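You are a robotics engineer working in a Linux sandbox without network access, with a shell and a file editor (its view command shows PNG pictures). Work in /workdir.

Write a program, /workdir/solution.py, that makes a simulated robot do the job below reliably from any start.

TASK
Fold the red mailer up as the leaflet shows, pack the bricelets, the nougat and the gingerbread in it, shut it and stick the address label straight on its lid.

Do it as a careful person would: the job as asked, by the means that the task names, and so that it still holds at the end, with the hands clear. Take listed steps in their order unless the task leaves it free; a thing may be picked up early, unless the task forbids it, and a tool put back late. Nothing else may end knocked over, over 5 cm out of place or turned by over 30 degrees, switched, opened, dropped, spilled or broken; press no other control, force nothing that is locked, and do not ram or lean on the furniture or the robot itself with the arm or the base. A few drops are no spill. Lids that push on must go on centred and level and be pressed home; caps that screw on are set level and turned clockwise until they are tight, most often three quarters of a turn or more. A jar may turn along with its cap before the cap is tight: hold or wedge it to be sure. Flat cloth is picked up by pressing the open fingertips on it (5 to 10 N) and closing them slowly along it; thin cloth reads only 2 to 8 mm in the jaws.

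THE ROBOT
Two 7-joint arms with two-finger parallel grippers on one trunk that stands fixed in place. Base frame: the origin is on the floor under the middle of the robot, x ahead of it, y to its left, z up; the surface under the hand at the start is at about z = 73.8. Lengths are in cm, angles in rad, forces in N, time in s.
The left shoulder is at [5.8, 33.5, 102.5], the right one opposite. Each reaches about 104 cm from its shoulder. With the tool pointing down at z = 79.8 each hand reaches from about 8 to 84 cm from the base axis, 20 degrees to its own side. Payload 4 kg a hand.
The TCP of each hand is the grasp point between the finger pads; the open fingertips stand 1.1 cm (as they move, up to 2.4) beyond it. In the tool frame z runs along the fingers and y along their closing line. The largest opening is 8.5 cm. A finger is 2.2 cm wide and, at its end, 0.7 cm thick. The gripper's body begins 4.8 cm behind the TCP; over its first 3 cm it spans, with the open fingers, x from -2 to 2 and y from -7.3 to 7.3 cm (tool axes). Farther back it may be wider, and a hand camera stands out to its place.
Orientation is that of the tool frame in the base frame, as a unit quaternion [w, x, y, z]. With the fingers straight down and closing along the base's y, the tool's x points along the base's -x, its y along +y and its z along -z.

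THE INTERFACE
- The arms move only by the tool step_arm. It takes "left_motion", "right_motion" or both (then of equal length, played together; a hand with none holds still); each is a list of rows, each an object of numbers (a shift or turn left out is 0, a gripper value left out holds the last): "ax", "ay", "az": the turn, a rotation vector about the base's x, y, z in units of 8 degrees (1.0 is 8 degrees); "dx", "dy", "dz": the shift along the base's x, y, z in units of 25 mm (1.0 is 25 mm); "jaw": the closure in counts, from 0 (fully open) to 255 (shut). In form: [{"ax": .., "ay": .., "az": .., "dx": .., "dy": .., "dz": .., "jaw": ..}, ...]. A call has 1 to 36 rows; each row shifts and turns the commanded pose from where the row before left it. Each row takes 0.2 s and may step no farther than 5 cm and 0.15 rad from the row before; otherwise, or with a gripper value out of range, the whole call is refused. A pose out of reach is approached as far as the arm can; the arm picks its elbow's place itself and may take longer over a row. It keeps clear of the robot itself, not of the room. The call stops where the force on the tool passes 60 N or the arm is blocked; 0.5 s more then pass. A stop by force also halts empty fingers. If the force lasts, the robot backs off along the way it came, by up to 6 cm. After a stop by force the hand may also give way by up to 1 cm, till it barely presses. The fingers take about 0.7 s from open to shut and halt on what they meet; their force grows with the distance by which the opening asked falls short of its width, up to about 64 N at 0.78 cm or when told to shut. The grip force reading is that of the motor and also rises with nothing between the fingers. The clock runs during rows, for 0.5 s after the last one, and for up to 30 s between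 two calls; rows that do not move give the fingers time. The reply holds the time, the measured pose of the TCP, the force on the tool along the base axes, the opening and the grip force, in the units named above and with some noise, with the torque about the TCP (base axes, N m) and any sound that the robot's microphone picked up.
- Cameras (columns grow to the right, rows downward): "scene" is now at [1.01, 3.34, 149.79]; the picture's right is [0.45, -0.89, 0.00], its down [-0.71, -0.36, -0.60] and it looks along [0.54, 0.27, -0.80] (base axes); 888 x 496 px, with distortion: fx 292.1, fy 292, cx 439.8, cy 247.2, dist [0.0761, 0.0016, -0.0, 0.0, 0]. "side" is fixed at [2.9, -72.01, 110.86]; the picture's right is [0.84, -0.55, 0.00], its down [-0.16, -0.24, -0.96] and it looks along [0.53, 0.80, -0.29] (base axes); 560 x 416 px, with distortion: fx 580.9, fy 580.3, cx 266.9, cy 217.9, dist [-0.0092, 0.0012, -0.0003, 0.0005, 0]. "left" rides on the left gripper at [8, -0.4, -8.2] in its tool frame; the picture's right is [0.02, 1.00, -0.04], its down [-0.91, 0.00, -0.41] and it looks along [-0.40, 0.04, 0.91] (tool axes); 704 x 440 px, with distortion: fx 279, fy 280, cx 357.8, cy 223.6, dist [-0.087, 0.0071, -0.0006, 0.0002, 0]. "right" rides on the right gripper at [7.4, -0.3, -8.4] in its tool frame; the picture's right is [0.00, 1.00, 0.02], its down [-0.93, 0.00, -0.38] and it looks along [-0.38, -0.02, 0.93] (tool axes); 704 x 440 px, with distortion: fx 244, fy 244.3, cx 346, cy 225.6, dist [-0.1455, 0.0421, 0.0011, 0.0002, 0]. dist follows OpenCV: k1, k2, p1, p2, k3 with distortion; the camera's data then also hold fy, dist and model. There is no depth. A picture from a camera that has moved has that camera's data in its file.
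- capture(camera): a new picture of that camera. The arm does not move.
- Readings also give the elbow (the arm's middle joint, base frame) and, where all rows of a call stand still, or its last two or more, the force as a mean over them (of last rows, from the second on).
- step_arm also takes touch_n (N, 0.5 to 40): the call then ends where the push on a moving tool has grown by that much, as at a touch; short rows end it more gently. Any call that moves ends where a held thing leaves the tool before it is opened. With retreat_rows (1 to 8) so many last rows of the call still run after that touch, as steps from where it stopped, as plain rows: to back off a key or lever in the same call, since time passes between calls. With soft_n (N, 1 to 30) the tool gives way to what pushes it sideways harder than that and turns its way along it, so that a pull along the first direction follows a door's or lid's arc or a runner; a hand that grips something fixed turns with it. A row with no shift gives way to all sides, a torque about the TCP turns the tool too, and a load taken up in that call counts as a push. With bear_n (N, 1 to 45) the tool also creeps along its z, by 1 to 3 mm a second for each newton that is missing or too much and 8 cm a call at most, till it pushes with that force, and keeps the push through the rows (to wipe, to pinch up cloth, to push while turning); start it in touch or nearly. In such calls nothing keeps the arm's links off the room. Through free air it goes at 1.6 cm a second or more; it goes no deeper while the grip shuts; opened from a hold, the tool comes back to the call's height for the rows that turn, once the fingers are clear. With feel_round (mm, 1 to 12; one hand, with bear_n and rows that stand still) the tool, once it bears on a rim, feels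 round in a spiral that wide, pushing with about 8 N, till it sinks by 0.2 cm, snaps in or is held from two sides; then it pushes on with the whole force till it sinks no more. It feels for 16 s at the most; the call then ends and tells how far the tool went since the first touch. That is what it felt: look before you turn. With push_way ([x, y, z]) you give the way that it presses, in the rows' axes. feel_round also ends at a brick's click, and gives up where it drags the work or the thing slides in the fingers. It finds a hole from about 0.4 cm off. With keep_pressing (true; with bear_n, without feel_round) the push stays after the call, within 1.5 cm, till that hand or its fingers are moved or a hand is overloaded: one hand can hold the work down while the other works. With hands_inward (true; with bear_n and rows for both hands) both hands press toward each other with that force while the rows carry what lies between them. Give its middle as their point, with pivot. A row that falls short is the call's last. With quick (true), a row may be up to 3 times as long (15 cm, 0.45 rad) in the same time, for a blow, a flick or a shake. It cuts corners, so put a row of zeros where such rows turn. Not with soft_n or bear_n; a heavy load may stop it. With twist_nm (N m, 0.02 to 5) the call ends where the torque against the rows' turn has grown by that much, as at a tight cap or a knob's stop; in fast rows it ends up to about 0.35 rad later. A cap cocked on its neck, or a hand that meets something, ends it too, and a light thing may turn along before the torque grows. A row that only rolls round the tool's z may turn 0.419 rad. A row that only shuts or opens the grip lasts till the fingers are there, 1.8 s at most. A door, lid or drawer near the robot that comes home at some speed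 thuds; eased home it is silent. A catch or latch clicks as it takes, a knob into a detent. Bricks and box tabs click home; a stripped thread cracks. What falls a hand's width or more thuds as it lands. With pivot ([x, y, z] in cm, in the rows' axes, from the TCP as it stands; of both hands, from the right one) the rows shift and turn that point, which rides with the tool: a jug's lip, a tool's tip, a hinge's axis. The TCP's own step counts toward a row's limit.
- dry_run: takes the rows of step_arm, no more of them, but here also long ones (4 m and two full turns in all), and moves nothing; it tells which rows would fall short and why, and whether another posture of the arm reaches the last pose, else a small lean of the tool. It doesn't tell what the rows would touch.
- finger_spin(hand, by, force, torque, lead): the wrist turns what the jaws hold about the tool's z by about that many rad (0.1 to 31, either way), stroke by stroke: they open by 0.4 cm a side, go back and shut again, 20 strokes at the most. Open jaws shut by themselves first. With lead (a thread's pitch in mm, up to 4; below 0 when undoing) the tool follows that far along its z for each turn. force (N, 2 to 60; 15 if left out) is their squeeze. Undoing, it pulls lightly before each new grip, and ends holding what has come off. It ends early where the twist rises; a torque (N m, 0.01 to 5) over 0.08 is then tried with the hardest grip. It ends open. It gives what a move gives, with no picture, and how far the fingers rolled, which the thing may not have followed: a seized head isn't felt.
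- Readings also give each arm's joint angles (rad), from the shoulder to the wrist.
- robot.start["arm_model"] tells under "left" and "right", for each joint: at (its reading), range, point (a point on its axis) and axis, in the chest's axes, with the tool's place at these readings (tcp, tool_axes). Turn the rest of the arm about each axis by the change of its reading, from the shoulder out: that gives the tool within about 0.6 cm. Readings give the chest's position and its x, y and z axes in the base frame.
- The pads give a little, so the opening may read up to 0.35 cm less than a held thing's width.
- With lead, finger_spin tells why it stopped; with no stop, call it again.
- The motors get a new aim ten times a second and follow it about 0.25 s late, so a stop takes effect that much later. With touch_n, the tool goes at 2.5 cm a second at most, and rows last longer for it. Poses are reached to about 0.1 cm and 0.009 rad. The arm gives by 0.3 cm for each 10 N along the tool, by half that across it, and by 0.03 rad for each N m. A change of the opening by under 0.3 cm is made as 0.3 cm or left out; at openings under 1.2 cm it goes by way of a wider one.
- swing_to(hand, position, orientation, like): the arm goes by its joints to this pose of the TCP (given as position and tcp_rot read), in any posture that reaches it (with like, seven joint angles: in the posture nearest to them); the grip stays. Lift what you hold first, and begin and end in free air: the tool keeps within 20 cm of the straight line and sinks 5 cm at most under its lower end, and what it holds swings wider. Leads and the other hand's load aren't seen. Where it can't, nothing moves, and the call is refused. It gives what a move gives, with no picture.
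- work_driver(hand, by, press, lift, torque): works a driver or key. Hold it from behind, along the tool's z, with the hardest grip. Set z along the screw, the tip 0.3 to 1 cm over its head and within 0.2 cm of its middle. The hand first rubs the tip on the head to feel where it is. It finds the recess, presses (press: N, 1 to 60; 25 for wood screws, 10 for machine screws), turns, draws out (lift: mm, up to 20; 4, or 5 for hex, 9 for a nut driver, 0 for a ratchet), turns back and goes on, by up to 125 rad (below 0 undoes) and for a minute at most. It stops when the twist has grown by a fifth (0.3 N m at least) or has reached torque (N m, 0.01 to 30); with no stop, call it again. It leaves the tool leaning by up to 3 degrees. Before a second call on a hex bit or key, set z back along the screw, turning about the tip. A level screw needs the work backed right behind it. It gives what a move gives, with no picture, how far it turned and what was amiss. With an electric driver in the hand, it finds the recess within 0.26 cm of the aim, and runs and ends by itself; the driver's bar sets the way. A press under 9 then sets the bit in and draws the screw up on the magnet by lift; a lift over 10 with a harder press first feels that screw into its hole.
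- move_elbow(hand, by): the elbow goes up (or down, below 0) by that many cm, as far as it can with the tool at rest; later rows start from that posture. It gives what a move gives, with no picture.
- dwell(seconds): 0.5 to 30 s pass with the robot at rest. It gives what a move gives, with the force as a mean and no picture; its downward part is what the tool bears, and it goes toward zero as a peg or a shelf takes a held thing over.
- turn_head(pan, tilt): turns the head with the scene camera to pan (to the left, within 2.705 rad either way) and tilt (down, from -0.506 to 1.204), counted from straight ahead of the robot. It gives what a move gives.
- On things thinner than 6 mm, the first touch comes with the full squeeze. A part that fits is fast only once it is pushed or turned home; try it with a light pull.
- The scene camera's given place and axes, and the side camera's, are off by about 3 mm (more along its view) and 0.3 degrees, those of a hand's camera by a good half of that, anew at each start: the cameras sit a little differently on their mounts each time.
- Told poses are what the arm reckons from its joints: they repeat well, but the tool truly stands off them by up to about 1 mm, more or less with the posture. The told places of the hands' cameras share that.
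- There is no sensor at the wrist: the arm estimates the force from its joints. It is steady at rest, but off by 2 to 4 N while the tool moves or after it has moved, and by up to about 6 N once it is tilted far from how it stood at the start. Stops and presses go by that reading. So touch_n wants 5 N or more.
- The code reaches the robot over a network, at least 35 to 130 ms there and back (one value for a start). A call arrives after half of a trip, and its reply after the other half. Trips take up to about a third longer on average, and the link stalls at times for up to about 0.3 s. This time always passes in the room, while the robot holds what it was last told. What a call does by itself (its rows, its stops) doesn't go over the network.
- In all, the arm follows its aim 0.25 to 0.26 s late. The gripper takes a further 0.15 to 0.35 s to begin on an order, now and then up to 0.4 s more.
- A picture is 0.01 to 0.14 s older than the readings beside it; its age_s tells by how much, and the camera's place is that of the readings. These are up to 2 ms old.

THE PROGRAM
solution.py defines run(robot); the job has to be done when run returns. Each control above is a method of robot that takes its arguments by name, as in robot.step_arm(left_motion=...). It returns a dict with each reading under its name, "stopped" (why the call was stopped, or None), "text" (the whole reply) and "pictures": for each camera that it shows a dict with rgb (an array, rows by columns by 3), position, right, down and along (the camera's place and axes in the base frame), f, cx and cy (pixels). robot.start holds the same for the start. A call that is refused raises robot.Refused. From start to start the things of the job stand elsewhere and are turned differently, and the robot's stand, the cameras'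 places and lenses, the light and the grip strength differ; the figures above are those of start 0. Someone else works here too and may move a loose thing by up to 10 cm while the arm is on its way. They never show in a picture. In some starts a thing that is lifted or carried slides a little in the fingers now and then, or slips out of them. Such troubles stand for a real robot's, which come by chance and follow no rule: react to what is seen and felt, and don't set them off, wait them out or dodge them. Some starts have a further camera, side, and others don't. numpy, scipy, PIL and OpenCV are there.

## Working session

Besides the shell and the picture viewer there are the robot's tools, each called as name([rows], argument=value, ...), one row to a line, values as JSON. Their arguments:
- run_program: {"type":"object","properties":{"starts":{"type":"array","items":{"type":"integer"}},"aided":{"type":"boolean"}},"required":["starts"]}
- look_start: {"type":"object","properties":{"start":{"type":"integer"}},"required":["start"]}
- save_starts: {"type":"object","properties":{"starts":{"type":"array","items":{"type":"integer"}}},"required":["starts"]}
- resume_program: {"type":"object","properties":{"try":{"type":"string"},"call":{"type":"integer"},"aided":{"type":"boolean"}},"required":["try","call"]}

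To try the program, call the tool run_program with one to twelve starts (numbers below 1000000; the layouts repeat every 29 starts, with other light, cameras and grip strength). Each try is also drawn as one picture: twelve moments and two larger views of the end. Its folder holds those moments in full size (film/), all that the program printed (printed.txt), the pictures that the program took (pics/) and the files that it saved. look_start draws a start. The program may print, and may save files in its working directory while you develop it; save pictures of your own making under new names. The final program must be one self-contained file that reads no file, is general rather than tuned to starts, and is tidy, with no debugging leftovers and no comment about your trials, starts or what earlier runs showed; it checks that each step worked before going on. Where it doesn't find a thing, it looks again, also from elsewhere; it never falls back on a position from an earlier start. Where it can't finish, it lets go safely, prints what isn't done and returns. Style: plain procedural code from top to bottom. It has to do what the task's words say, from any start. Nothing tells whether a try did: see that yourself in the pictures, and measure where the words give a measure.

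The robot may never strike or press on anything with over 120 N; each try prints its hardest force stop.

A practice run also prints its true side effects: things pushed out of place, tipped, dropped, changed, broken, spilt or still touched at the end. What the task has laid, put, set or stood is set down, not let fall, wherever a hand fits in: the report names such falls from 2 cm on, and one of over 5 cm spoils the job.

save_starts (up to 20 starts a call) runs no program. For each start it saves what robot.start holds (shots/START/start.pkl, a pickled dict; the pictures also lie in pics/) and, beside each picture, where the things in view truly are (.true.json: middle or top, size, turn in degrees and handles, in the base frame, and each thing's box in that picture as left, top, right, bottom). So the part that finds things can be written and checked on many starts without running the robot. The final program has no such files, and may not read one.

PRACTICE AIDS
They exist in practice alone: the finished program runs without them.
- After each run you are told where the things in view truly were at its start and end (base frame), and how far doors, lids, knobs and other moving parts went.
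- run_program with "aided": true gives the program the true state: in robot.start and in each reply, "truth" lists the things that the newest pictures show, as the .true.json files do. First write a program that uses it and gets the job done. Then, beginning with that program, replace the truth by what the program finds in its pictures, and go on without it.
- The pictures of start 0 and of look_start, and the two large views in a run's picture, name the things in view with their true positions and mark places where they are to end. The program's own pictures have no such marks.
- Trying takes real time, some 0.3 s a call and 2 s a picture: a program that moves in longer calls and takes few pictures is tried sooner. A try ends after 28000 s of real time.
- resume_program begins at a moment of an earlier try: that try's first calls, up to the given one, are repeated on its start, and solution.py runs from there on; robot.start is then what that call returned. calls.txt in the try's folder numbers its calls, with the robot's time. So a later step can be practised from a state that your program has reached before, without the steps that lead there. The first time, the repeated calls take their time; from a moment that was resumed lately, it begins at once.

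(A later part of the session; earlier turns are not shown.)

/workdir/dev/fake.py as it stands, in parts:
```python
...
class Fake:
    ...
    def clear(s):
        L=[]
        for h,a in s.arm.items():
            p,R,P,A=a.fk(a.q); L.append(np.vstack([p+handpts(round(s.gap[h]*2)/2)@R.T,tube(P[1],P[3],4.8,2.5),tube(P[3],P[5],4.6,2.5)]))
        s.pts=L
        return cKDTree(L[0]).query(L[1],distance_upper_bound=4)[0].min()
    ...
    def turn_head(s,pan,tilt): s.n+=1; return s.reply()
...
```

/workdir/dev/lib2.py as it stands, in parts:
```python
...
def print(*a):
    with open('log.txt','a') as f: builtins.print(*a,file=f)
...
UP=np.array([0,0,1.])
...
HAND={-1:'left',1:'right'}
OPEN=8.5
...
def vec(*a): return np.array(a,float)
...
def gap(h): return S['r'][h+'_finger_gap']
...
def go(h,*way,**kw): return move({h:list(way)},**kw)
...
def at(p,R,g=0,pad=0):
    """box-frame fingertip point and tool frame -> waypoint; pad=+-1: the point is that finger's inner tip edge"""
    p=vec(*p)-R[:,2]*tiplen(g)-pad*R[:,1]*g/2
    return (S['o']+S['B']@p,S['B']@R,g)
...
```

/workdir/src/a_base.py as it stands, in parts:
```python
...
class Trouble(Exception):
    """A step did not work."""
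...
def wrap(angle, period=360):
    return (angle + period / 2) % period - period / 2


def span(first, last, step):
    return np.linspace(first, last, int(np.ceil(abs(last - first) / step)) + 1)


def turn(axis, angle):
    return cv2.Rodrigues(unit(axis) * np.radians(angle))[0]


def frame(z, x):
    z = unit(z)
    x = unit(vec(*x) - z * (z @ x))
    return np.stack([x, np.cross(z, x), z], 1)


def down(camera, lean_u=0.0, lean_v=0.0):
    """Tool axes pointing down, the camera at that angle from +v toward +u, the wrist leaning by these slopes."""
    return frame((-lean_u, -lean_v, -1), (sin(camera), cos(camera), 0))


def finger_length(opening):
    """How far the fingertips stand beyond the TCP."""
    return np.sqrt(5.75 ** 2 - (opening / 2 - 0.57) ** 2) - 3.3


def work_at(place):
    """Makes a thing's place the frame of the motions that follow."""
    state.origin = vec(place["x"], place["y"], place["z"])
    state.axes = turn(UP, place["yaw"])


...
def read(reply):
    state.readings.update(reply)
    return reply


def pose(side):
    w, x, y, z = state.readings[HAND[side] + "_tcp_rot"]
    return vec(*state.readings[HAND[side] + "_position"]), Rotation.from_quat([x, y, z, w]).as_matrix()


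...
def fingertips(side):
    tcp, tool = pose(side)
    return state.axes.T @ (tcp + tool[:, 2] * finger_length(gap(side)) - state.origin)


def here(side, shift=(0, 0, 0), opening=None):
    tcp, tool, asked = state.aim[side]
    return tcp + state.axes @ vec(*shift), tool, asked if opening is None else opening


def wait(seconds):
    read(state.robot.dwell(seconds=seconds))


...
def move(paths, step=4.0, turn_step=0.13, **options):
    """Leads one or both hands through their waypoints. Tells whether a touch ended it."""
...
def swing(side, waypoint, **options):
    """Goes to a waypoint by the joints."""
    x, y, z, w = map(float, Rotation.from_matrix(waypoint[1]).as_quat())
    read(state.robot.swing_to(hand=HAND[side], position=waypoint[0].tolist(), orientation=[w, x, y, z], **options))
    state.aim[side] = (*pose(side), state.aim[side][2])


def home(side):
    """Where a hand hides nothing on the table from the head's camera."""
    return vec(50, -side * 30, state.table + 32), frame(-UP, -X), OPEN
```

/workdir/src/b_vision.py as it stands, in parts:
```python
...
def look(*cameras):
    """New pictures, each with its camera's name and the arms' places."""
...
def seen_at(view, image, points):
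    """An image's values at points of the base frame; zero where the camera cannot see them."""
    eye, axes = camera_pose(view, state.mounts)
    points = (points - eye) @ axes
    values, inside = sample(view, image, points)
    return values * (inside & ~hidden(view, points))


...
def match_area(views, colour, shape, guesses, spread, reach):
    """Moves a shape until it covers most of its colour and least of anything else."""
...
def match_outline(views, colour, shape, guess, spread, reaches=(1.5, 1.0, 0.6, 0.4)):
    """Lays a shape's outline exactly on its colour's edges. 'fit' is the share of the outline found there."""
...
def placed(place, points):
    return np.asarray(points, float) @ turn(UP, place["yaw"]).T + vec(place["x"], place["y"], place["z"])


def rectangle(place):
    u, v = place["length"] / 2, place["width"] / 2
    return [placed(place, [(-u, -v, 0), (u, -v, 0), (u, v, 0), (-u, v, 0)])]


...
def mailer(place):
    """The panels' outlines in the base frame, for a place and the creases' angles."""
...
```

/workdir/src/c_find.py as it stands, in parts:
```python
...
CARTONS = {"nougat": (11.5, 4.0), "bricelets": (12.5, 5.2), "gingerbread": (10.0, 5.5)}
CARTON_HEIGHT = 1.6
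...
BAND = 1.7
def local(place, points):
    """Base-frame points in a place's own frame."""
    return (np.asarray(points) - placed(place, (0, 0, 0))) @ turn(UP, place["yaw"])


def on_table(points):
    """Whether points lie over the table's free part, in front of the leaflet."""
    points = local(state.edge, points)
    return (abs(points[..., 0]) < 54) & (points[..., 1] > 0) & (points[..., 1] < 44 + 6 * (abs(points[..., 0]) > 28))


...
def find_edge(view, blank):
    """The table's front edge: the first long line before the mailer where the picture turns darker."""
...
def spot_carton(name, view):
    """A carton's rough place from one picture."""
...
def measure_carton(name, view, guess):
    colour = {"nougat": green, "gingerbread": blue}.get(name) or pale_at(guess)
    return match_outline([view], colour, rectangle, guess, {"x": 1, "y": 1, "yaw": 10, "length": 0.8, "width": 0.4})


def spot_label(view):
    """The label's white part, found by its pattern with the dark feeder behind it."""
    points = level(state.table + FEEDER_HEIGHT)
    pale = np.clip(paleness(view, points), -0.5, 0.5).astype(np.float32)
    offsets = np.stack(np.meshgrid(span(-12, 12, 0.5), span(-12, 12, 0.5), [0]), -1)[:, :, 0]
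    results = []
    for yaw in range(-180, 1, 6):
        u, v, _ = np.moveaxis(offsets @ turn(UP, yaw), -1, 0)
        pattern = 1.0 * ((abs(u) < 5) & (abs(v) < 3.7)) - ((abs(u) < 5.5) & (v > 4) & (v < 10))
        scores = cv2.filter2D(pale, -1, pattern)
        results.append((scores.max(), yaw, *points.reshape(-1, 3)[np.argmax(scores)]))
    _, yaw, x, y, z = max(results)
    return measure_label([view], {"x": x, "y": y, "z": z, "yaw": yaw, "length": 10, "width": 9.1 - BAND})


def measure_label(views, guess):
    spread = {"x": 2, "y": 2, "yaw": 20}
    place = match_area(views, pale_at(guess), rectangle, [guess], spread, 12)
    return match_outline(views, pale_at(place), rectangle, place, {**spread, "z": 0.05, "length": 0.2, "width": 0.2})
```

```bash
cd /workdir && python3 - <<'E'
s=open('src/c_find.py').read()
s=s.replace('''    return match_outline([view], colour, rectangle, guess, {"x": 1, "y": 1, "yaw": 10, "length": 0.8, "width": 0.4})
''','''    place = match_outline([view], colour, rectangle, guess, {"x": 1, "y": 1, "yaw": 10, "length": 0.8, "width": 0.4})
    a, b, c, d = rectangle(place)[0]
    filled = (seen_at(view, colour(view), np.linspace(np.linspace(a, b, 25), np.linspace(d, c, 25), 15)) > 0).mean()
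    sized = np.allclose((place["length"], place["width"]), CARTONS[name], rtol=0.1, atol=1.2)
    return {**place, "fit": place["fit"] * (filled > 0.4) * sized}
''')
s=s.replace('''    offsets = np.stack(np.meshgrid(span(-12''','''    redness = (seen_at(view, red(view), points) > 0).astype(np.float32)
    offsets = np.stack(np.meshgrid(span(-12''')
s=s.replace('''        pattern = 1.0 * ((abs(u) < 5) & (abs(v) < 3.7)) - ((abs(u) < 5.5) & (v > 4) & (v < 10))
        scores = cv2.filter2D(pale, -1, pattern)
''','''        white, band, feeder = [1.0 * ((abs(u) < 5) & (v > a) & (v < b)) for a, b in ((-3.7, 3.7), (3.7, 5.5), (5.5, 10))]
        scores = cv2.filter2D(pale, -1, white - feeder) + cv2.filter2D(redness, -1, 2 * band - feeder)
''').replace("found by its pattern with the dark feeder behind it","found with the red band and the dark feeder behind it")
open('src/c_find.py','w').write(s)
E
python3 /tmp/t.py | grep -A3 -E '^(4|6|10) ' | cut -c1-130;  python3 /tmp/t.py | grep -c ' 0\. *\] \['
cat > src/d_prep.py <<'E'
def locate(creases=None, hands=(), others=({},)):
    """Measures the mailer's place and these creases' angles anew; others are states that it may be in as well."""
    spread = {"x": 1.5, "y": 1.5, "yaw": 4, **(creases or {})}
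    guesses = [{**state.box, **other, "x": state.box["x"] + dx, "y": state.box["y"] + dy}
               for other in others for dx in (0, -6, 6) for dy in (0, -6, 6)]
    for cameras in (hands, SIDES):
        views = look("scene", *cameras)
        place = match_outline(views, red, mailer, match_area(views, red, mailer, guesses, spread, 36), spread)
        if place["fit"] > 0.6:
            moved = np.hypot(place["x"] - state.box["x"], place["y"] - state.box["y"]) + abs(place["yaw"] - state.box["yaw"]) / 6
            state.box = place
            work_at(place)
            return moved
    raise Trouble("the mailer is not seen as it should be")


# ---------------------------------------------------------------- getting ready

def go_home():
    move({side: [home(side)] for side in SIDES})


def look_round(find, what):
    """Looks for a thing with the head's camera, then with the head turned, then with the hands' cameras."""
    for pan, camera in ((0, "scene"), (0.35, "scene"), (-0.35, "scene"), (0, LEFT), (0, RIGHT)):
        if pan:
            read(state.robot.turn_head(pan=pan, tilt=1.0))
        view = look(camera)[0]
        if pan:
            read(state.robot.turn_head(pan=0, tilt=1.0))
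        place = find(view)
        if place["fit"] > 0.6:
            return place
    raise Trouble(f"the {what} is not in sight")


def calibrate():
    """Feels the table's height and finds, on the flat blank, how the cameras sit on their mounts."""
    for _ in range(3):
        state.box = look_round(find_blank, "mailer")
        x, y, z = placed(state.box, (0, 5, 0))
        work_at({"x": min(x, 58), "y": y, "z": z, "yaw": -90})
        views = []
        for u, v, height, camera in ((14, -3, 27, 180), (12, 0, 17, 90), (13, 6, 24, 0)):
            move({side: [at((side * u, v, height), down(side * camera), OPEN)] for side in SIDES})
            views += look(*SIDES)
        side = LEFT if y > 0 else RIGHT
        work_at(state.box)
        move({side: [at((side * 2, 0, 12), down(0), OPEN)], -side: [home(-side)]})
        go(side, at((side * 2, 0, 3), down(0), OPEN))
        touched = go(side, at((side * 2, 0, -2.5), down(0), OPEN), step=0.2, touch_n=8)
        height = state.origin[2] + fingertips(side)[2] - CARD
        go(side, here(side, (0, 0, 12)), home(side))
        if touched and locate() < 0.3:
            spread = {(name, k): size * error for name, size in (("scene", 1), ("left", 0.6), ("right", 0.6))
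                      for k, error in enumerate((0.3, 0.3, 0.8, 0.3, 0.3, 0.3))}
            guess = {**state.box, "z": height, **dict.fromkeys(spread, 0)}
            place = match_outline(views + look("scene"), red, mailer, guess, {"x": 3, "y": 3, "yaw": 10, **spread},
                                  (2.5, 1.5, 1.0, 0.6, 0.4))
            if place["fit"] > 0.7:
                state.mounts = {key: place.pop(key) for key in spread}
                state.box, state.table = place, height
                return
    raise Trouble("the flat mailer could not be measured")


def survey():
    read(state.robot.turn_head(pan=0, tilt=1.0))
    state.aim = {side: (*pose(side), OPEN) for side in SIDES}
    for side in sorted(SIDES, key=lambda s: abs(pose(s)[0][1])):
        swing(side, home(side), like=ELBOW_OUT)
    calibrate()
    state.edge = look_round(lambda view: find_edge(view, state.box), "table's edge")
    state.label = look_round(spot_label, "label")
    state.cartons = {name: look_round(lambda view: spot_carton(name, view), name) for name in CARTONS}


def choose_places():
    """Where to start the fold over the table's edge and where to go on: clear of the feeder, midway between the arms."""
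    edge = state.edge
    feeder = local(edge, placed(state.label, [(u, v, 0) for u in (-6, 6) for v in (-2, 10.6)]))[:, 0].max()
    cartons = min(local(edge, rectangle(carton)[0])[:, 0].min() for carton in state.cartons.values())
    middle, depth, _ = local(edge, (51.5, 0, 0))
    u = max(feeder + 29.5, np.clip(cartons - 26.5, middle - 6, middle))
    state.overhang = dict(zip("xyz", placed(edge, (u, 8.5, 0))), yaw=edge["yaw"])
    state.bench = dict(zip("xyz", placed(edge, (u, max(depth, 10), 0))), yaw=-90)


def way_to(goal, start):
    """Places for the mailer on its way: it goes sideways, turns, and then goes forward or back."""
    u, v, _ = local(goal, placed(start, (0, 0, 0)))
    way = []
    for part in span(0, 1, 0.1):
        sideways, turning, forward = np.clip([1 - 2 * part, 1 - part / 0.8, 3 - 3 * part], 0, 1)
        way.append(dict(zip("xyz", placed(goal, (u * sideways, v * forward, 0))),
                        yaw=goal["yaw"] + turning * wrap(start["yaw"] - goal["yaw"])))
    return way


def distance_to(polygons):
    """A function that tells how near a rectangle comes to these polygons, seen from above."""
    free = np.ones((400, 400), np.uint8)
    for polygon in polygons:
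        cv2.fillConvexPoly(free, np.round(2 * polygon[:, :2] + (100, 200)).astype(np.int32), 0)
    distances = cv2.distanceTransform(free, cv2.DIST_L2, 5) / 2

    def distance(place):
        corners = rectangle(place)[0][:, :2]
        cells = np.round(2 * np.linspace(corners, np.roll(corners, 1, 0), 12) + (100, 200)).astype(int).clip(0, 399)
        return distances[cells[..., 1], cells[..., 0]].min()
    return distance


def make_room():
    """Sets aside the cartons that lie on the blank or in its way."""
    choose_places()
    swept = [panel for place in way_to(state.overhang, state.box) for panel in mailer(place)]
    flaps = {"length": 49, "width": 12}
    swept += rectangle({**state.overhang, **flaps, "width": 34})
    swept += [rectangle({**place, **flaps})[0] for place in way_to(state.bench, state.overhang)]
    from_mailer = distance_to(swept)
    for name in CARTONS:
        for _ in range(4):
            carton = state.cartons[name]
            if from_mailer(carton) > 1:
                break
            from_others = distance_to([rectangle(other)[0] for other in state.cartons.values() if other is not carton])
            spots = [{**carton, "x": carton["x"] + dx, "y": carton["y"] + dy, "yaw": yaw, "cost": np.hypot(dx, dy) + cost}
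                     for dx in range(-12, 30, 2) for dy in range(-24, 1, 2) for yaw, cost in ((carton["yaw"], 0), (0, 5))]
            spots = (spot for spot in sorted(spots, key=lambda s: s["cost"])
                     if from_mailer(spot) > 3 and from_others(spot) > 3.5 and on_table(rectangle(spot)[0] - 4 * X).all())
            spot = next(spots, None)
            if spot is None:
                break
            set_aside(name, spot)


E
cat > src/e_cartons.py <<'E'
# ---------------------------------------------------------------- the cartons

def over_carton(carton, height, opening, back=0.0):
    """The right hand with its jaws across a carton and its fingertips at that height over the table."""
    yaw = wrap(carton["yaw"] - 90, 180) + 90
    tool = frame(-UP, (cos(yaw), sin(yaw), 0))
    tcp = vec(carton["x"], carton["y"], state.table + height + finger_length(carton["width"]))
    return tcp - back * tool[:, 0], tool, opening


def holding():
    return state.readings["right_grip_force"] > 4 and gap(RIGHT) > 1


def pick(name):
    """Takes a carton gently by its long sides and lifts it a little."""
    for _ in range(5):
        carton = state.cartons[name]
        go(RIGHT, over_carton(carton, 11, OPEN, 6))
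        seen = spot_carton(name, look(RIGHT)[0])
        if seen["fit"] < 0.6:
            go(RIGHT, home(RIGHT))
            state.cartons[name] = look_round(lambda view: spot_carton(name, view), name)
            continue
        state.cartons[name] = seen
        if np.hypot(seen["x"] - carton["x"], seen["y"] - carton["y"]) > 2:
            continue
        opening = min(seen["width"] + 1.6, OPEN)
        go(RIGHT, over_carton(seen, 3, opening))
        again = measure_carton(name, look(RIGHT)[0], seen)
        if again["fit"] > 0.4 and np.hypot(again["x"] - seen["x"], again["y"] - seen["y"]) < 0.7:
            if not go(RIGHT, over_carton(seen, 0.4, opening), touch_n=10):
                for opening in seen["width"] + 0.3 - 0.32 * np.arange(6):
                    go(RIGHT, here(RIGHT, opening=opening))
                    if state.readings["right_grip_force"] > 7:
                        break
                go(RIGHT, over_carton(seen, 3, opening), step=1.5)
                if holding():
                    return seen
        go(RIGHT, here(RIGHT, opening=min(seen["width"] + 1.6, OPEN)))
        go(RIGHT, here(RIGHT, (0, 0, 9)))
    raise Trouble(f"the {name} could not be picked up")


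def set_aside(name, spot):
    spot = {**spot, "width": pick(name)["width"]}
    grip = state.aim[RIGHT][2]
    go(RIGHT, over_carton(spot, 3, grip), step=2.5)
    if holding():
        go(RIGHT, over_carton(spot, 0.5, grip), touch_n=10)
    go(RIGHT, here(RIGHT, opening=min(spot["width"] + 1.6, OPEN)))
    go(RIGHT, here(RIGHT, (0, 0, 6)), home(RIGHT))
    state.cartons[name] = look_round(lambda view: spot_carton(name, view), name)


def pack(name):
    """Lays a carton on the pile in the middle of the box, where the wings and the tuck pass it."""
    height = CARD + CARTON_HEIGHT * list(CARTONS).index(name)
    tool = down(-90, 0, -0.09)
    for _ in range(4):
        width = pick(name)["width"]
        grip = state.aim[RIGHT][2]
        locate(OPEN_BOX)
        go(RIGHT, at((24, -2, 4), down(-90), grip), at((20, -2, 10), tool, grip))
        if holding():
            go(RIGHT, at((0, -2, 10), tool, grip), at((0, -0.3, 7), tool, grip))
            if holding():
                go(RIGHT, at((0, 0.2, max(height + 0.9, 1.4)), tool, grip), touch_n=12)
                go(RIGHT, here(RIGHT, opening=width + 0.6))
                go(RIGHT, at((0, -0.5, 8), tool, width + 0.6), at((0, -2, 12), tool, width + 0.6), step=2)
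                go(RIGHT, at((26, -2, 12), tool, width + 0.6))
                return
            go(RIGHT, at((0, -2, 12), tool, grip))
        go(RIGHT, at((26, -2, 14), tool, grip), home(RIGHT))
        state.cartons[name] = look_round(lambda view: spot_carton(name, view), name)
        if (abs(local(state.box, placed(state.cartons[name], (0, 0, 0)))[:2]) < (9, 7)).all():
            return
    raise Trouble(f"the {name} kept slipping")


E
cat > src/f_fold.py <<'E'
# ---------------------------------------------------------------- front and back walls

OPEN_BOX = {"back": 4, "lid": 5, "tuck": 3}


def park(side):
    return at((side * 26, 4, 22), down(180))


def pinching(side):
    return 0.08 < gap(side) < 0.5


def bring(side, goal, creases=None):
    """Slides the mailer to a place with the hand that is on it."""
    for _ in range(6):
        box = state.box
        if np.hypot(box["x"] - goal["x"], box["y"] - goal["y"]) < 0.6 and abs(wrap(box["yaw"] - goal["yaw"])) < 2:
            return
        tcp, tool, opening = state.aim[side]
        go(side, *[(placed(place, local(box, tcp)), turn(UP, place["yaw"] - box["yaw"]) @ tool, opening)
                   for place in way_to(goal, box)[1:]], step=1, turn_step=0.05)
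        locate(creases)
    raise Trouble("the mailer does not follow the hand")


def press_floor(side):
    """Sets the open fingertips firmly on the blank's floor."""
    for _ in range(3):
        go(side, *[at((side * 3.8, 2.5, z), down(0), OPEN) for z in (12, 1.5)])
        if locate() < 0.7:
            break
    go(side, at((side * 3.8, 2.5, -0.6), down(0), OPEN), step=0.5)


def wall_grip(side):
    return down(-side * 90, side * 0.45)


def pinch_front(side, opening, lead):
    """Takes the front wall from above and stands it upright; it may lean outward by the lead."""
    tool = wall_grip(side)
    go(side, at((side * 7.5, -5.85 - lead, 9.5), tool, opening), at((side * 5, -5.85 - lead, 4.3), tool, opening))
    go(side, *[at((side * 5, -5.85 - lead * g / opening, 4.3), tool, g) for g in span(opening, 0, 1)])
    wait(0.5)
    if pinching(side):
        state.box["front"] = 90
        return True
    leave_front(side)
    return False


def leave_front(side):
    go(side, here(side, opening=4))
    go(side, here(side, (side * 3, 0, 8)))


def raise_front():
    """Draws the blank over the table's edge, hooks the front wall up from below and takes hold of it."""
    side = state.holder = RIGHT if state.overhang["y"] > 0 else LEFT
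    tool, u = down(180, side * 0.1, -0.35), side * 6
    arc = [at((u, -6.89 - r * cos(a) - 0.1 * sin(a), r * sin(a) - 0.36), tool) for a, r in ()]
    locate()
    press_floor(-side)
    for _ in range(3):
        bring(-side, state.overhang)
        go(side, at((u + side * 12, -8, 14), tool), at((u + side * 5, -12, 9), tool), at((u, -15.2, 2), tool),
           at((u, -13.6, -2.9), tool))
        arc = [(a, np.interp(a, [0, 30], [6.1, 5.6])) for a in span(0, 120, 6)]
        go(side, at((u, -13, -3.1), tool),
           *[at((u, -6.89 - r * cos(a) - 0.1 * sin(a), r * sin(a) - 0.36), tool) for a, r in arc], step=1)
        go(side, at((u, -11, 4.5), tool), at((u, -12, 9.5), tool))
        if pinch_front(side, OPEN, 2.15):
            return
        locate({"front": 20}, SIDES, ({"front": 0}, {"front": 60}))
    raise Trouble("the front wall did not come up")


def crease_back():
    """Swings the floor over the pinned lid, far enough for the back wall to stay up, and slides the box to its place."""
    side = state.holder

    def swung(angle, radius=11.8):
        wall = np.interp(angle, [90, 150], [90, 115])
        point = (side * 5, 5.85 - radius * cos(angle) - 4.2 * cos(wall), 0.1 + radius * sin(angle) + 4.2 * sin(wall))
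        return at(point, turn(X, 90 - wall) @ wall_grip(side))

    go(-side, here(-side, (0, 0, 3)))
    pull = np.clip(state.origin[0] - 41, 0, 8) * state.axes[:, 1]
    state.box.update(x=state.box["x"] - pull[0], y=state.box["y"] - pull[1])
    work_at(state.box)
    go(side, swung(0, 11.7), step=1.5)
    pin = down(side * 90, -side * 0.55)
    go(-side, at((-side * 6, 29, 4), pin))
    go(-side, at((-side * 6, 29, -0.2), pin), step=0.6)
    go(side, *[swung(a) for a in span(0, 155, 5)])
    wait(3)
    go(side, *[swung(a) for a in span(155, 90, 6)])
    go(-side, here(-side, (0, 0, 3)), at((-side * 18, 24, 14), pin), at((-side * 30, 16, 22), down(180)))
    go(side, *[swung(a, np.interp(a, [0, 20], [11.7, 12])) for a in span(90, 0, 6)])
    creases = {"back": 12, "lid": 5, "tuck": 3}
    locate(creases, others=({"back": 62}, {"back": 20}))
    if not pinching(side) or state.box["back"] < 45:
        raise Trouble("the back wall did not stay up")
    bring(side, state.bench, creases)


# ---------------------------------------------------------------- the double side walls

def fold_ears(side):
    """Sweeps both ears of a side well past square, so that they spring back to about square."""
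    def behind(end, angle, tool, height, radius=4.0):
        along, normal = vec(side * cos(angle), -end * sin(angle), 0), vec(side * sin(angle), end * cos(angle), 0)
        finger = 0.1 + 1.1 * abs(normal @ tool[:, 0]) + 0.9 * abs(normal @ tool[:, 1])
        return vec(side * 9.07, end * 5.85, height) + radius * along + finger * normal

    def under_wing(angle):
        return down(180, side * np.interp(angle, [60, 125], [1.2, 0.8]), np.interp(angle, [60, 125], [0, -0.45]))

    tool = under_wing(0)
    start = behind(1, 0, tool, 2.3) + vec(side * 0.5, 2.7, 0)
    go(side, at(start - 8 * tool[:, 2] + 12 * UP, tool), at(start - 5 * tool[:, 2], tool), at(start, tool))
    go(side, *[at(behind(1, a, under_wing(a), 2, np.interp(a, [0, 60], [4.5, 4])), under_wing(a))
               for a in span(0, 162, 12)], step=1)
    wait(2)
    tool = under_wing(150)
    go(side, *[at(behind(1, a, tool, 2), tool) for a in span(162, 75, 12)], at((side * 13, 0, 3), tool), step=1.5)
    tool = down(180, side * 0.35)
    start = behind(-1, -10, tool, 3)
    go(side, at((side * 14, -1, 10), tool), at(start + 7 * UP, tool), at(start, tool))
    go(side, *[at(behind(-1, a, tool, 3), tool) for a in span(0, 148, 12)], step=1)
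    wait(2)
    go(side, *[at(behind(-1, a, tool, 3), tool) for a in span(148, 70, 12)], at((side * 14, -3, 10), tool), step=1.5)
    state.box.update({("front ear", side): 82, ("back ear", side): 85})


def stand_back_wall(side):
    """Nudges the back wall upright, or its ear would hold the side wall's top up."""
    tool, pushing = down(180, side * 0.8), down(180, side * 0.8, 0.25)
    aside = at((side * 24, 2, 13), tool)
    go(side, aside)
    for v in (6.4, 5.4, 4.4, None):
        locate({**OPEN_BOX, "back": 10}, [side])
        if state.box["back"] > 82 or v is None:
            return
        go(side, at((side * 21, 15.5, 12), tool), at((side * 9.5, 15.5, 12), tool))
        go(side, at((side * 9.5, v, 12), pushing), step=1)
        go(side, at((side * 9.5, 10, 12), pushing), step=0.3)
        go(side, at((side * 21, 12, 13), tool), aside)


def raise_flap(side, first):
    """Tips the box to get a fingertip under the side flap's end, and lifts the flap upright."""
    roll, pivot, lean = (12, 15.5, 20) if first else (14, 9.4, 0)
    tool, pivot, foot = down(180, side * 0.42), vec(-side * pivot, 0, 0), vec(0, -5.85, 0.1)
    rest = state.aim[-side]

    def held(tip, wall):
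        tipping, leaning = turn(Y, -side * tip), turn(X, wall)
        tcp = pivot + tipping @ (foot + leaning @ (local(state.box, rest[0]) - foot) - pivot)
        return placed(state.box, tcp), state.axes @ tipping @ leaning @ state.axes.T @ rest[1], 0

    def hook(angle, tip=0, shift=(0, 0, 0)):
        end = pivot + turn(Y, -side * tip) @ (vec(side * (9.3 + 14.55 * cos(angle)), -1.5, 14.55 * sin(angle)) - pivot)
        return at(end + 2.6 * tool[:, 2] + 1.35 * side * np.sign(tool[0, 1]) * tool[:, 1] + shift, tool)

    move({-side: [held(roll, 0)], side: [hook(-3, roll, (side * 1.5, 0, 8))]})
    go(side, hook(-3, roll, (side * 1.5, 0, 0)))
    go(side, hook(-3, roll), step=1)
    parts = span(0, 1, 0.15)
    move({-side: [held(roll * (1 - f), lean * min(1, 3 * f)) for f in parts],
          side: [hook(38 * f, roll * (1 - f)) for f in parts]}, step=1)
    go(side, *[hook(a) for a in span(38, 88, 4)])
    go(-side, rest)
    locate({("outer", side): 8}, [-side], ({("outer", side): 88}, {("outer", side): 45}, {("outer", side): 0}))
    return state.box["outer", side] > 70


def roll_in(side):
    """One finger backs the outer wall while the other rolls the inner wall over; shutting the jaws clicks its tabs home."""
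    slanted, upright = down(180, side * 0.42), down(180)
    outer_finger = side * np.sign(upright[0, 1])

    def over(angle, opening):
        radius = np.interp(angle, [0, 90], [4.3, 4.6])
        finger = 0.1 + max(0, 0.7 * cos(angle + 23), 1.35 * cos(angle + 23) - 0.5 * sin(angle + 23))
        u = 9.3 - 0.5 * sin(angle / 2) - radius * sin(angle) + finger * cos(angle)
        z = 7.3 + 0.5 * cos(angle / 2) + radius * cos(angle) + finger * sin(angle)
        return at((side * u, -1.5, z), slanted, opening, -outer_finger)

    def astride(height, opening):
        return at((side * 9.5, -1.5, height), upright, opening, outer_finger)

    go(side, *[over(0, g) for g in span(0, 6.8, 0.5)])
    go(side, *[over(a, 6.8) for a in span(0, 90, 6)])
    go(side, astride(5.2, 4.9), astride(4.5, 4), step=0.15, turn_step=0.04)
    for height in (4.3, 3.6):
        go(side, *[astride(height, g) for g in span(min(gap(side) + 0.5, 3.5), 1.4, 0.35)])
        go(side, (*astride(height, 0.7)[:2], 0))
        wait(1)
        locked = 0.45 < gap(side) < 0.85
        go(side, at((side * 9.1, -1.5, height), upright, 3))
        if locked:
            break
    go(side, at((side * 9.1, -1.5, 10), upright, 3), at((side * 12, -5, 13), upright, 4))
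    return locked


def build_side(side, first):
    """Builds one double wall while the other hand holds the front wall."""
    fold_ears(side)
    for _ in range(3):
        stand_back_wall(side)
        if raise_flap(side, first):
            break
        go(side, here(side, (side * 3, -2, 8)))
    else:
        raise Trouble("the side flap did not come up")
    if not roll_in(side):
        raise Trouble("the side wall's tabs did not lock")
    state.box.update({(name, side): angle for name, angle in
                      (("outer", 90), ("top", 82), ("inner", 98), ("front ear", 90), ("back ear", 90))})


def first_side():
    build_side(-state.holder, True)


def second_side():
    side = state.holder
    leave_front(side)
    go(side, at((side * 24, -6, 16), down(180)))
    for opening, lead in ((4, 0.35), (6, 1.0), (OPEN, 2.15)):
        state.box["front"] = 83
        locate({**OPEN_BOX, "front": 4}, [-side])
        if pinch_front(-side, opening, lead):
            break
    else:
        raise Trouble("the front wall could not be taken")
    locate(OPEN_BOX, [side])
    build_side(side, False)
    leave_front(-side)
    move({s: [at((s * 24, -6, 16), down(180)), home(s)] for s in SIDES})
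    state.box["front"] = 83
    locate({**OPEN_BOX, "front": 4})


E
cat > src/g_lid.py <<'E'
# ---------------------------------------------------------------- the lid

FINGERTIPS = np.array([(i * x, j * y, z) for i in (-1, 1) for j in (-1, 1) for x, y, z in ((1.1, 0.7, 0), (0.7, 1.35, -0.5))])


def lid_end(lean, back=84):
    """The middle of the crease between lid and tuck, with the lid leaning forward from upright."""
    return vec(0, 5.85 + 7.2 * cos(back) - 11.4 * sin(lean), 0.1 + 7.2 * sin(back) + 11.4 * cos(lean))


def on_tuck(side, lean=-2.5, tuck=0.0, opening=0.0, radius=3.6):
    """The jaws over the tuck's end, with the tuck leaning forward from upright."""
    point = lid_end(lean) + vec(side * (2.24 + 0.35 * radius), -radius * sin(tuck), radius * cos(tuck))
    return at(point, turn(X, tuck) @ down(-side * 90, side * 0.35), opening)


def fold_wing(side):
    """One hand steadies the lid by its tuck; the other folds a wing far enough in for it to pass the side wall."""
    def tool(angle):
        return down(180, side * 0.45, np.interp(angle, [60, 165], [0, -0.4]))

    def behind(angle):
        normal = vec(side * sin(angle), cos(angle), 0)
        finger = 0.1 + np.max(-FINGERTIPS @ tool(angle).T @ normal)
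        return at(vec(side * (8.5 + 4.6 * cos(angle)), 6.9 - 4.6 * sin(angle), 13.8) + finger * normal, tool(angle))

    creases = {**OPEN_BOX, ("wing", side): 20}
    move({-side: [at((-side * 20, 0, 26), down(180, -side * 0.35), 5)], side: [at((side * 22, 2, 18), tool(0))]})
    for _ in range(3):
        locate(creases, [side])
        go(-side, on_tuck(-side, opening=5, radius=9), on_tuck(-side, opening=5))
        go(-side, *[on_tuck(-side, opening=g) for g in span(5, 0, 1)])
        wait(0.5)
        if pinching(-side):
            break
        go(-side, on_tuck(-side, opening=5, radius=9))
    else:
        raise Trouble("the tuck could not be taken")
    for farthest in (170, 174, 178):
        go(side, at((side * 19, 10.5, 15), tool(0)), *[behind(a) for a in span(-25, farthest, 12)])
        wait(3)
        go(side, *[behind(a) for a in span(farthest, 80, 10)], at((side * 20, 0, 17), tool(0)))
        locate(creases, [side], ({("wing", side): 95}, {("wing", side): 10}))
        if state.box["wing", side] > 87:
            return
    raise Trouble("a wing did not stay folded")


def fold_wings():
    fold_wing(LEFT)
    go(RIGHT, on_tuck(RIGHT, opening=4))
    go(RIGHT, on_tuck(RIGHT, opening=4, radius=9), at((22, 2, 26), down(180, 0.35)))
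    fold_wing(RIGHT)


def fold_tuck():
    """The left hand, still on the tuck, turns it down while the right hand holds the box by its side wall."""
    tool = down(180, 0, -0.25)
    go(RIGHT, at((16, -4, 14), tool, 3), at((9.08, -4.5, 10), tool, 3), at((9.08, -3.6, 5.3), tool, 3))
    go(RIGHT, at((9.08, -3.6, 5.3), tool))
    go(LEFT, *[on_tuck(LEFT, -2.5 - 17.5 * f, 75 * f) for f in span(0, 1, 0.1)])
    wait(3)
    go(LEFT, *[on_tuck(LEFT, -20 + 16 * f, 75 - 25 * f) for f in span(0, 1, 0.2)])
    go(LEFT, on_tuck(LEFT, -4, 50, 4))
    go(LEFT, on_tuck(LEFT, -4, 50, 4, 9))
    go(RIGHT, at((9.08, -3.6, 5.3), tool, 3))
    move({LEFT: [at((-14, -3, 26), down(90, -0.4, -0.3), 4), side_view(LEFT)], RIGHT: [at((9.08, -4.5, 11), tool, 3), side_view(RIGHT)]})
    locate({**OPEN_BOX, "tuck": 15}, SIDES, ({"tuck": 54}, {"tuck": 10}))
    if state.box["tuck"] < 35:
        raise Trouble("the tuck did not stay folded")


def side_view(side):
    """Where a hand's camera sees the lid from the side."""
    return at((side * 24, -4, 13), down(180, side * 0.5), OPEN)


def tuck_in():
    """The left jaws, astride the lid's end, curl the tuck in behind the front wall; the right hand backs the box."""
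    def tool(pitch):
        return turn(X, pitch) @ down(-90, -0.4)

    def touching(point, pitch, opening, finger):
        return at(point + vec(-1.8, -0.4 * sin(pitch), 0.4 * cos(pitch)), tool(pitch), opening, finger * np.sign(tool(pitch)[1, 1]))

    def astride(lean, fold, radius, pitch, opening=None, away=0.0):
        tuck = lean + fold
        away += 0.1 + max(0, 0.7 * cos(tuck - pitch), 1.35 * cos(tuck - pitch) - 0.5 * sin(tuck - pitch))
        point = lid_end(lean, 88) + radius * vec(0, -sin(tuck), cos(tuck)) + away * vec(0, cos(tuck), sin(tuck))
        return touching(point, pitch, opening or radius * sin(fold) / cos(lean - pitch) + 0.2, -1)

    def on_lid(lean, pitch, opening):
        point = lid_end(lean, 88) + 3.3 * vec(0, sin(lean), -cos(lean)) + 0.1 * vec(0, cos(lean), sin(lean))
        return touching(point, pitch, opening, 1)

    lean, fold = np.clip(state.box["back"] + state.box["lid"] - 90, -10, 50), state.box["tuck"]
    backing = down(0, 0.15, 0.1)
    move({LEFT: [at((-14, -3, 28), down(180, -0.4, -0.3), OPEN), astride(lean, 47 - lean, 2.5, 0, OPEN, 5)],
          RIGHT: [at((24, 4, 14), down(-90), OPEN), at((24, 12, 12), down(0), OPEN)]})
    go(LEFT, *[astride(lean + (50 - lean) * f, fold + (66 - fold) * f, 2 + 0.8 * f, 0, OPEN) for f in span(0, 1, 0.1)])
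    go(RIGHT, at((18, 11, 6), backing, OPEN), at((0, 10.5, 5), backing, OPEN))
    go(RIGHT, at((0, 7, 5), backing, OPEN), step=1)
    go(LEFT, *[astride(50 + 2 * f, 66 + 44 * f, 2.8 + 0.8 * f, 17 * f) for f in span(0, 1, 0.08)])
    go(LEFT, *[astride(52 + 16 * f, 110 - 6 * f, 3.6 - 0.4 * f, 17 + 10 * f) for f in span(0, 1, 0.2)])
    go(LEFT, on_lid(69, 20, 4.3))
    go(RIGHT, at((0, 11, 8), backing, OPEN), at((18, 11, 18), backing, OPEN))
    go(LEFT, on_lid(69, 15, 4.6), on_lid(70, 0, 6.5), on_lid(72, 0, OPEN), step=0.5, turn_step=0.06)
    go(LEFT, *[on_lid(a, 0, OPEN) for a in span(72, 93, 2)], touch_n=10)
    go(LEFT, here(LEFT, (-2, 0, 6)))


def shut_lid():
    for _ in range(3):
        tuck_in()
        move({side: [side_view(side)] for side in SIDES})
        locate({"front": 3, "back": 3, "lid": 10, "tuck": 10}, SIDES,
               ({"back": 90, "lid": 90, "tuck": 90}, {"back": 88, "lid": 45, "tuck": 60}))
        if state.box["back"] + state.box["lid"] > 172:
            return
    raise Trouble("the lid did not stay shut")


E
cat > src/h_label.py <<'E'
# ---------------------------------------------------------------- the label

LID = 7.35
LABEL_SPOT = vec(2, -BAND / 2, LID)
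LABEL_GRIP = vec(-2.8, -3.05, 0)


def level_tool(heading, pitch=0.0):
    """Tool axes with the jaws one above the other, pointing that far from +v toward +u."""
    return frame((sin(heading) * cos(pitch), cos(heading) * cos(pitch), -sin(pitch)), (cos(heading), -sin(heading), 0))


def take_label():
    """Pinches the label's overhanging corner and peels it off the feeder."""
    go_home()
    state.label = look_round(spot_label, "label")
    work_at({**state.label, "yaw": -90})
    go(LEFT, at((0, 3, 9), down(180), OPEN))
    seen = measure_label(look(LEFT), state.label)
    if seen["fit"] > 0.6:
        state.label = seen
    go(LEFT, at((-8, -6, 12), down(180), 2))
    work_at(state.label)
    shoulder = vec(*state.readings["chest position"]) + vec(5.8, 33.5, 0)
    for state.heading in span(62, 88, 2):
        tool = level_tool(state.heading)
        if np.linalg.norm(placed(state.label, LABEL_GRIP - 36 * tool[:, 2] + 9 * UP) - shoulder) > 28:
            break
    swing(LEFT, at(LABEL_GRIP - 6 * tool[:, 2] + 8 * UP, tool, 2))
    for _ in range(3):
        go(LEFT, at(LABEL_GRIP - 5 * tool[:, 2], tool, 2))
        go(LEFT, at(LABEL_GRIP, tool, 2), step=1)
        go(LEFT, at(LABEL_GRIP, tool))
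        go(LEFT, *[at(LABEL_GRIP + shift, tool) for shift in ((0, 0.1, 1), (0.3, 0.5, 2.5), (0.8, 1, 4), (1.5, 2, 6), (1.5, 2, 9))], step=0.6)
        return


def lay_label():
    """Lays the label flat on the lid, squares it, and presses it on."""
    toward = level_tool(state.heading)[:, 2]

    def laying(back, height, pitch):
        return at(LABEL_SPOT + LABEL_GRIP + back * toward + height * UP, level_tool(state.heading, pitch))

    def misplaced():
        guess = {**state.label, **dict(zip("xyz", placed(state.box, LABEL_SPOT + 0.2 * UP))), "yaw": state.box["yaw"]}
        seen = measure_label(look("scene", RIGHT), guess)
        return local(state.box, placed(seen, (0, 0, 0))) - LABEL_SPOT, wrap(seen["yaw"] - state.box["yaw"]), seen["fit"]

    locate()
    press = down(90)
    move({LEFT: [laying(2, 9, 5)], RIGHT: [at((12, 3, 20), press, OPEN)]})
    go(LEFT, laying(2, 5, 11), laying(1, 3.3, 20), laying(0.3, 1.7, 29), step=0.4)
    misplaced()
    go(RIGHT, at((8, 2, 14), press, 3.5), at((3.5, 0.5, 10), press, 3.5))
    go(RIGHT, at((3.5, 0.5, LID - 0.4), press, 3.5), step=0.4)
    wait(1)
    go(LEFT, here(LEFT, (0, 0, 0.6), 1.5))
    go(LEFT, here(LEFT, -4 * toward), step=0.2)
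    go(LEFT, here(LEFT, -8 * toward + 6 * UP))
    for u in (1, -1.8, 6):
        go(RIGHT, here(RIGHT, (0, 0, 2.5)), at((u, 0, LID + 2), press, 5.5))
        go(RIGHT, at((u, 0, LID - 0.4), press, 5.5), step=0.6)
    go(RIGHT, here(RIGHT, (0, 0, 3)), at((0, 3, 22), press, OPEN))
    misplaced()


E
cat > src/y_run.py <<'E'
# ---------------------------------------------------------------- the job

def let_go():
    """Opens both hands and lifts them clear."""
    for side in SIDES:
        try:
            state.aim[side] = (*pose(side), gap(side))
            go(side, here(side, opening=min(gap(side) + 2, OPEN)))
            go(side, here(side, (0, 0, max(3, state.table + 22 - pose(side)[0][2]))), step=2)
        except (Trouble, state.robot.Refused) as trouble:
            print(f"The {HAND[side]} hand could not be lifted clear: {trouble}")


def run(robot):
    state.robot, state.readings, state.mounts, state.aim = robot, dict(robot.start), {}, {}
    state.table, state.origin, state.axes = 73.8, np.zeros(3), np.eye(3)
    steps = [
        ("find the things", survey),
        ("make room", make_room),
        ("raise the front wall", raise_front),
        ("raise the back wall", crease_back),
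        ("build the first side", first_side),
        ("build the second side", second_side),
        ("pack the bricelets", pack, "bricelets"),
        ("pack the nougat", pack, "nougat"),
        ("pack the gingerbread", pack, "gingerbread"),
        ("fold the wings", fold_wings),
        ("fold the tuck", fold_tuck),
        ("shut the lid", shut_lid),
        ("take the label", take_label),
        ("stick the label on", lay_label),
    ]
    for number, (_, step, *arguments) in enumerate(steps):
        try:
            step(*arguments)
        except (Trouble, robot.Refused) as trouble:
            let_go()
            print(f"Stopped: {trouble}. Not done: " + ", ".join(entry[0] for entry in steps[number:]) + ".")
            return
    print("The mailer is folded, packed, shut and labelled.")
E
sed -i '/for a, r in ()\]/d' src/f_fold.py; head -5 runs/035_start5/calls.txt; sed -n '1,8p' runs/025_start5/calls.txt;  grep -h 'stopped:' runs/0*/log.txt | sed 's/[0-9]\+/N/g' | sort | uniq -c | sort -rn | head
```

```text
4 edge [ 1.73  0.3   0.9  15.12] label [-0.19 -0.37 -0.  ] [-0.32  9.96  7.43  1.  ] [-35.  23.]
     noug [-0.6  0.4  0.8  0.   0.2  1. ] [-0.1  0.1  0.4 -0.2 -0.1  1. ] [31. 16.]
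     bric [-0.3  0.3  0.3  0.2 -0.1  1. ] [  9.5   3.8 -38.6  -0.8  -1.1   0. ] [35.  7.]
     ging [-0.8  0.4  0.2  0.5 -0.2  1. ] [-0.3 -0.   0.4 -0.2 -0.1  1. ] [30. 27.]
--
6 edge [ 0.44  0.    0.64 13.12] label [-0.02 -0.37  0.  ] [-0.34 10.    7.49  1.  ] [-35.  20.]
     noug [-0.7  0.7 -0.1 -0.1  0.8  1. ] [-0.4  0.3 -0.  -0.   0.6  1. ] [38. 16.]
     bric [-0.5  0.3 -0.4 -0.1  0.8  1. ] [-0.1  0.2 -0.3 -0.2  0.2  1. ] [34.  7.]
     ging [-1.5  0.6  0.2 -0.   0.2  0.9] [-0.8  0.3 -0.3  0.7 -0.   1. ] [37. 32.]
--
10 edge [-0.5  -0.2   0.71 12.69] label [ 0.08 -0.5  -0.  ] [-0.02  9.96  7.43  1.  ] [-29.  15.]
     noug [-0.7  0.4 -0.  -0.1  0.6  1. ] [-0.5  0.2 -0.4 -0.4  0.3  1. ] [40. 17.]
     bric [-0.5  0.2 -0.3 -0.   0.7  0.9] [-0.3  0.2 -0.5 -0.1  0.2  1. ] [46.  8.]
     ging [-1.   0.4  0.7  0.3  0.3  0.9] [-1.   0.2  0.3 -0.2  0.3  1. ] [44. 30.]
7
1 1.1 s turn_head
2 4.3 s step_arm
3 4.4 s capture
4 8.6 s step_arm
5 10.2 s step_arm
1 1.1 s turn_head
2 4.3 s step_arm
3 4.4 s capture
4 8.6 s step_arm
5 10.2 s step_arm
6 12.3 s step_arm
7 13.5 s step_arm
8 14.6 s step_arm
      7    stopped: stopped in row N (left hand): the held thing left the tool; the commanded pose is now the measured one
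      5    stopped: stopped in row N (left hand): the force on the tool passed its limit at N N (the readings are from after the 
      2    stopped: stopped in row N (left hand): the held thing left the tool; the comman
      1    stopped: stopped in row N (right hand): the force on the tool changed by as much as was asked; the commanded pose now 
      1    stopped: stopped in row N (right hand): the force on the tool changed by as mu
      1    stopped: stopped in row N (left hand): the force on the tool changed by as much as was asked; the commanded pose now li
      1    stopped: stopped in row N (left hand): the force on the tool changed by as muc
```

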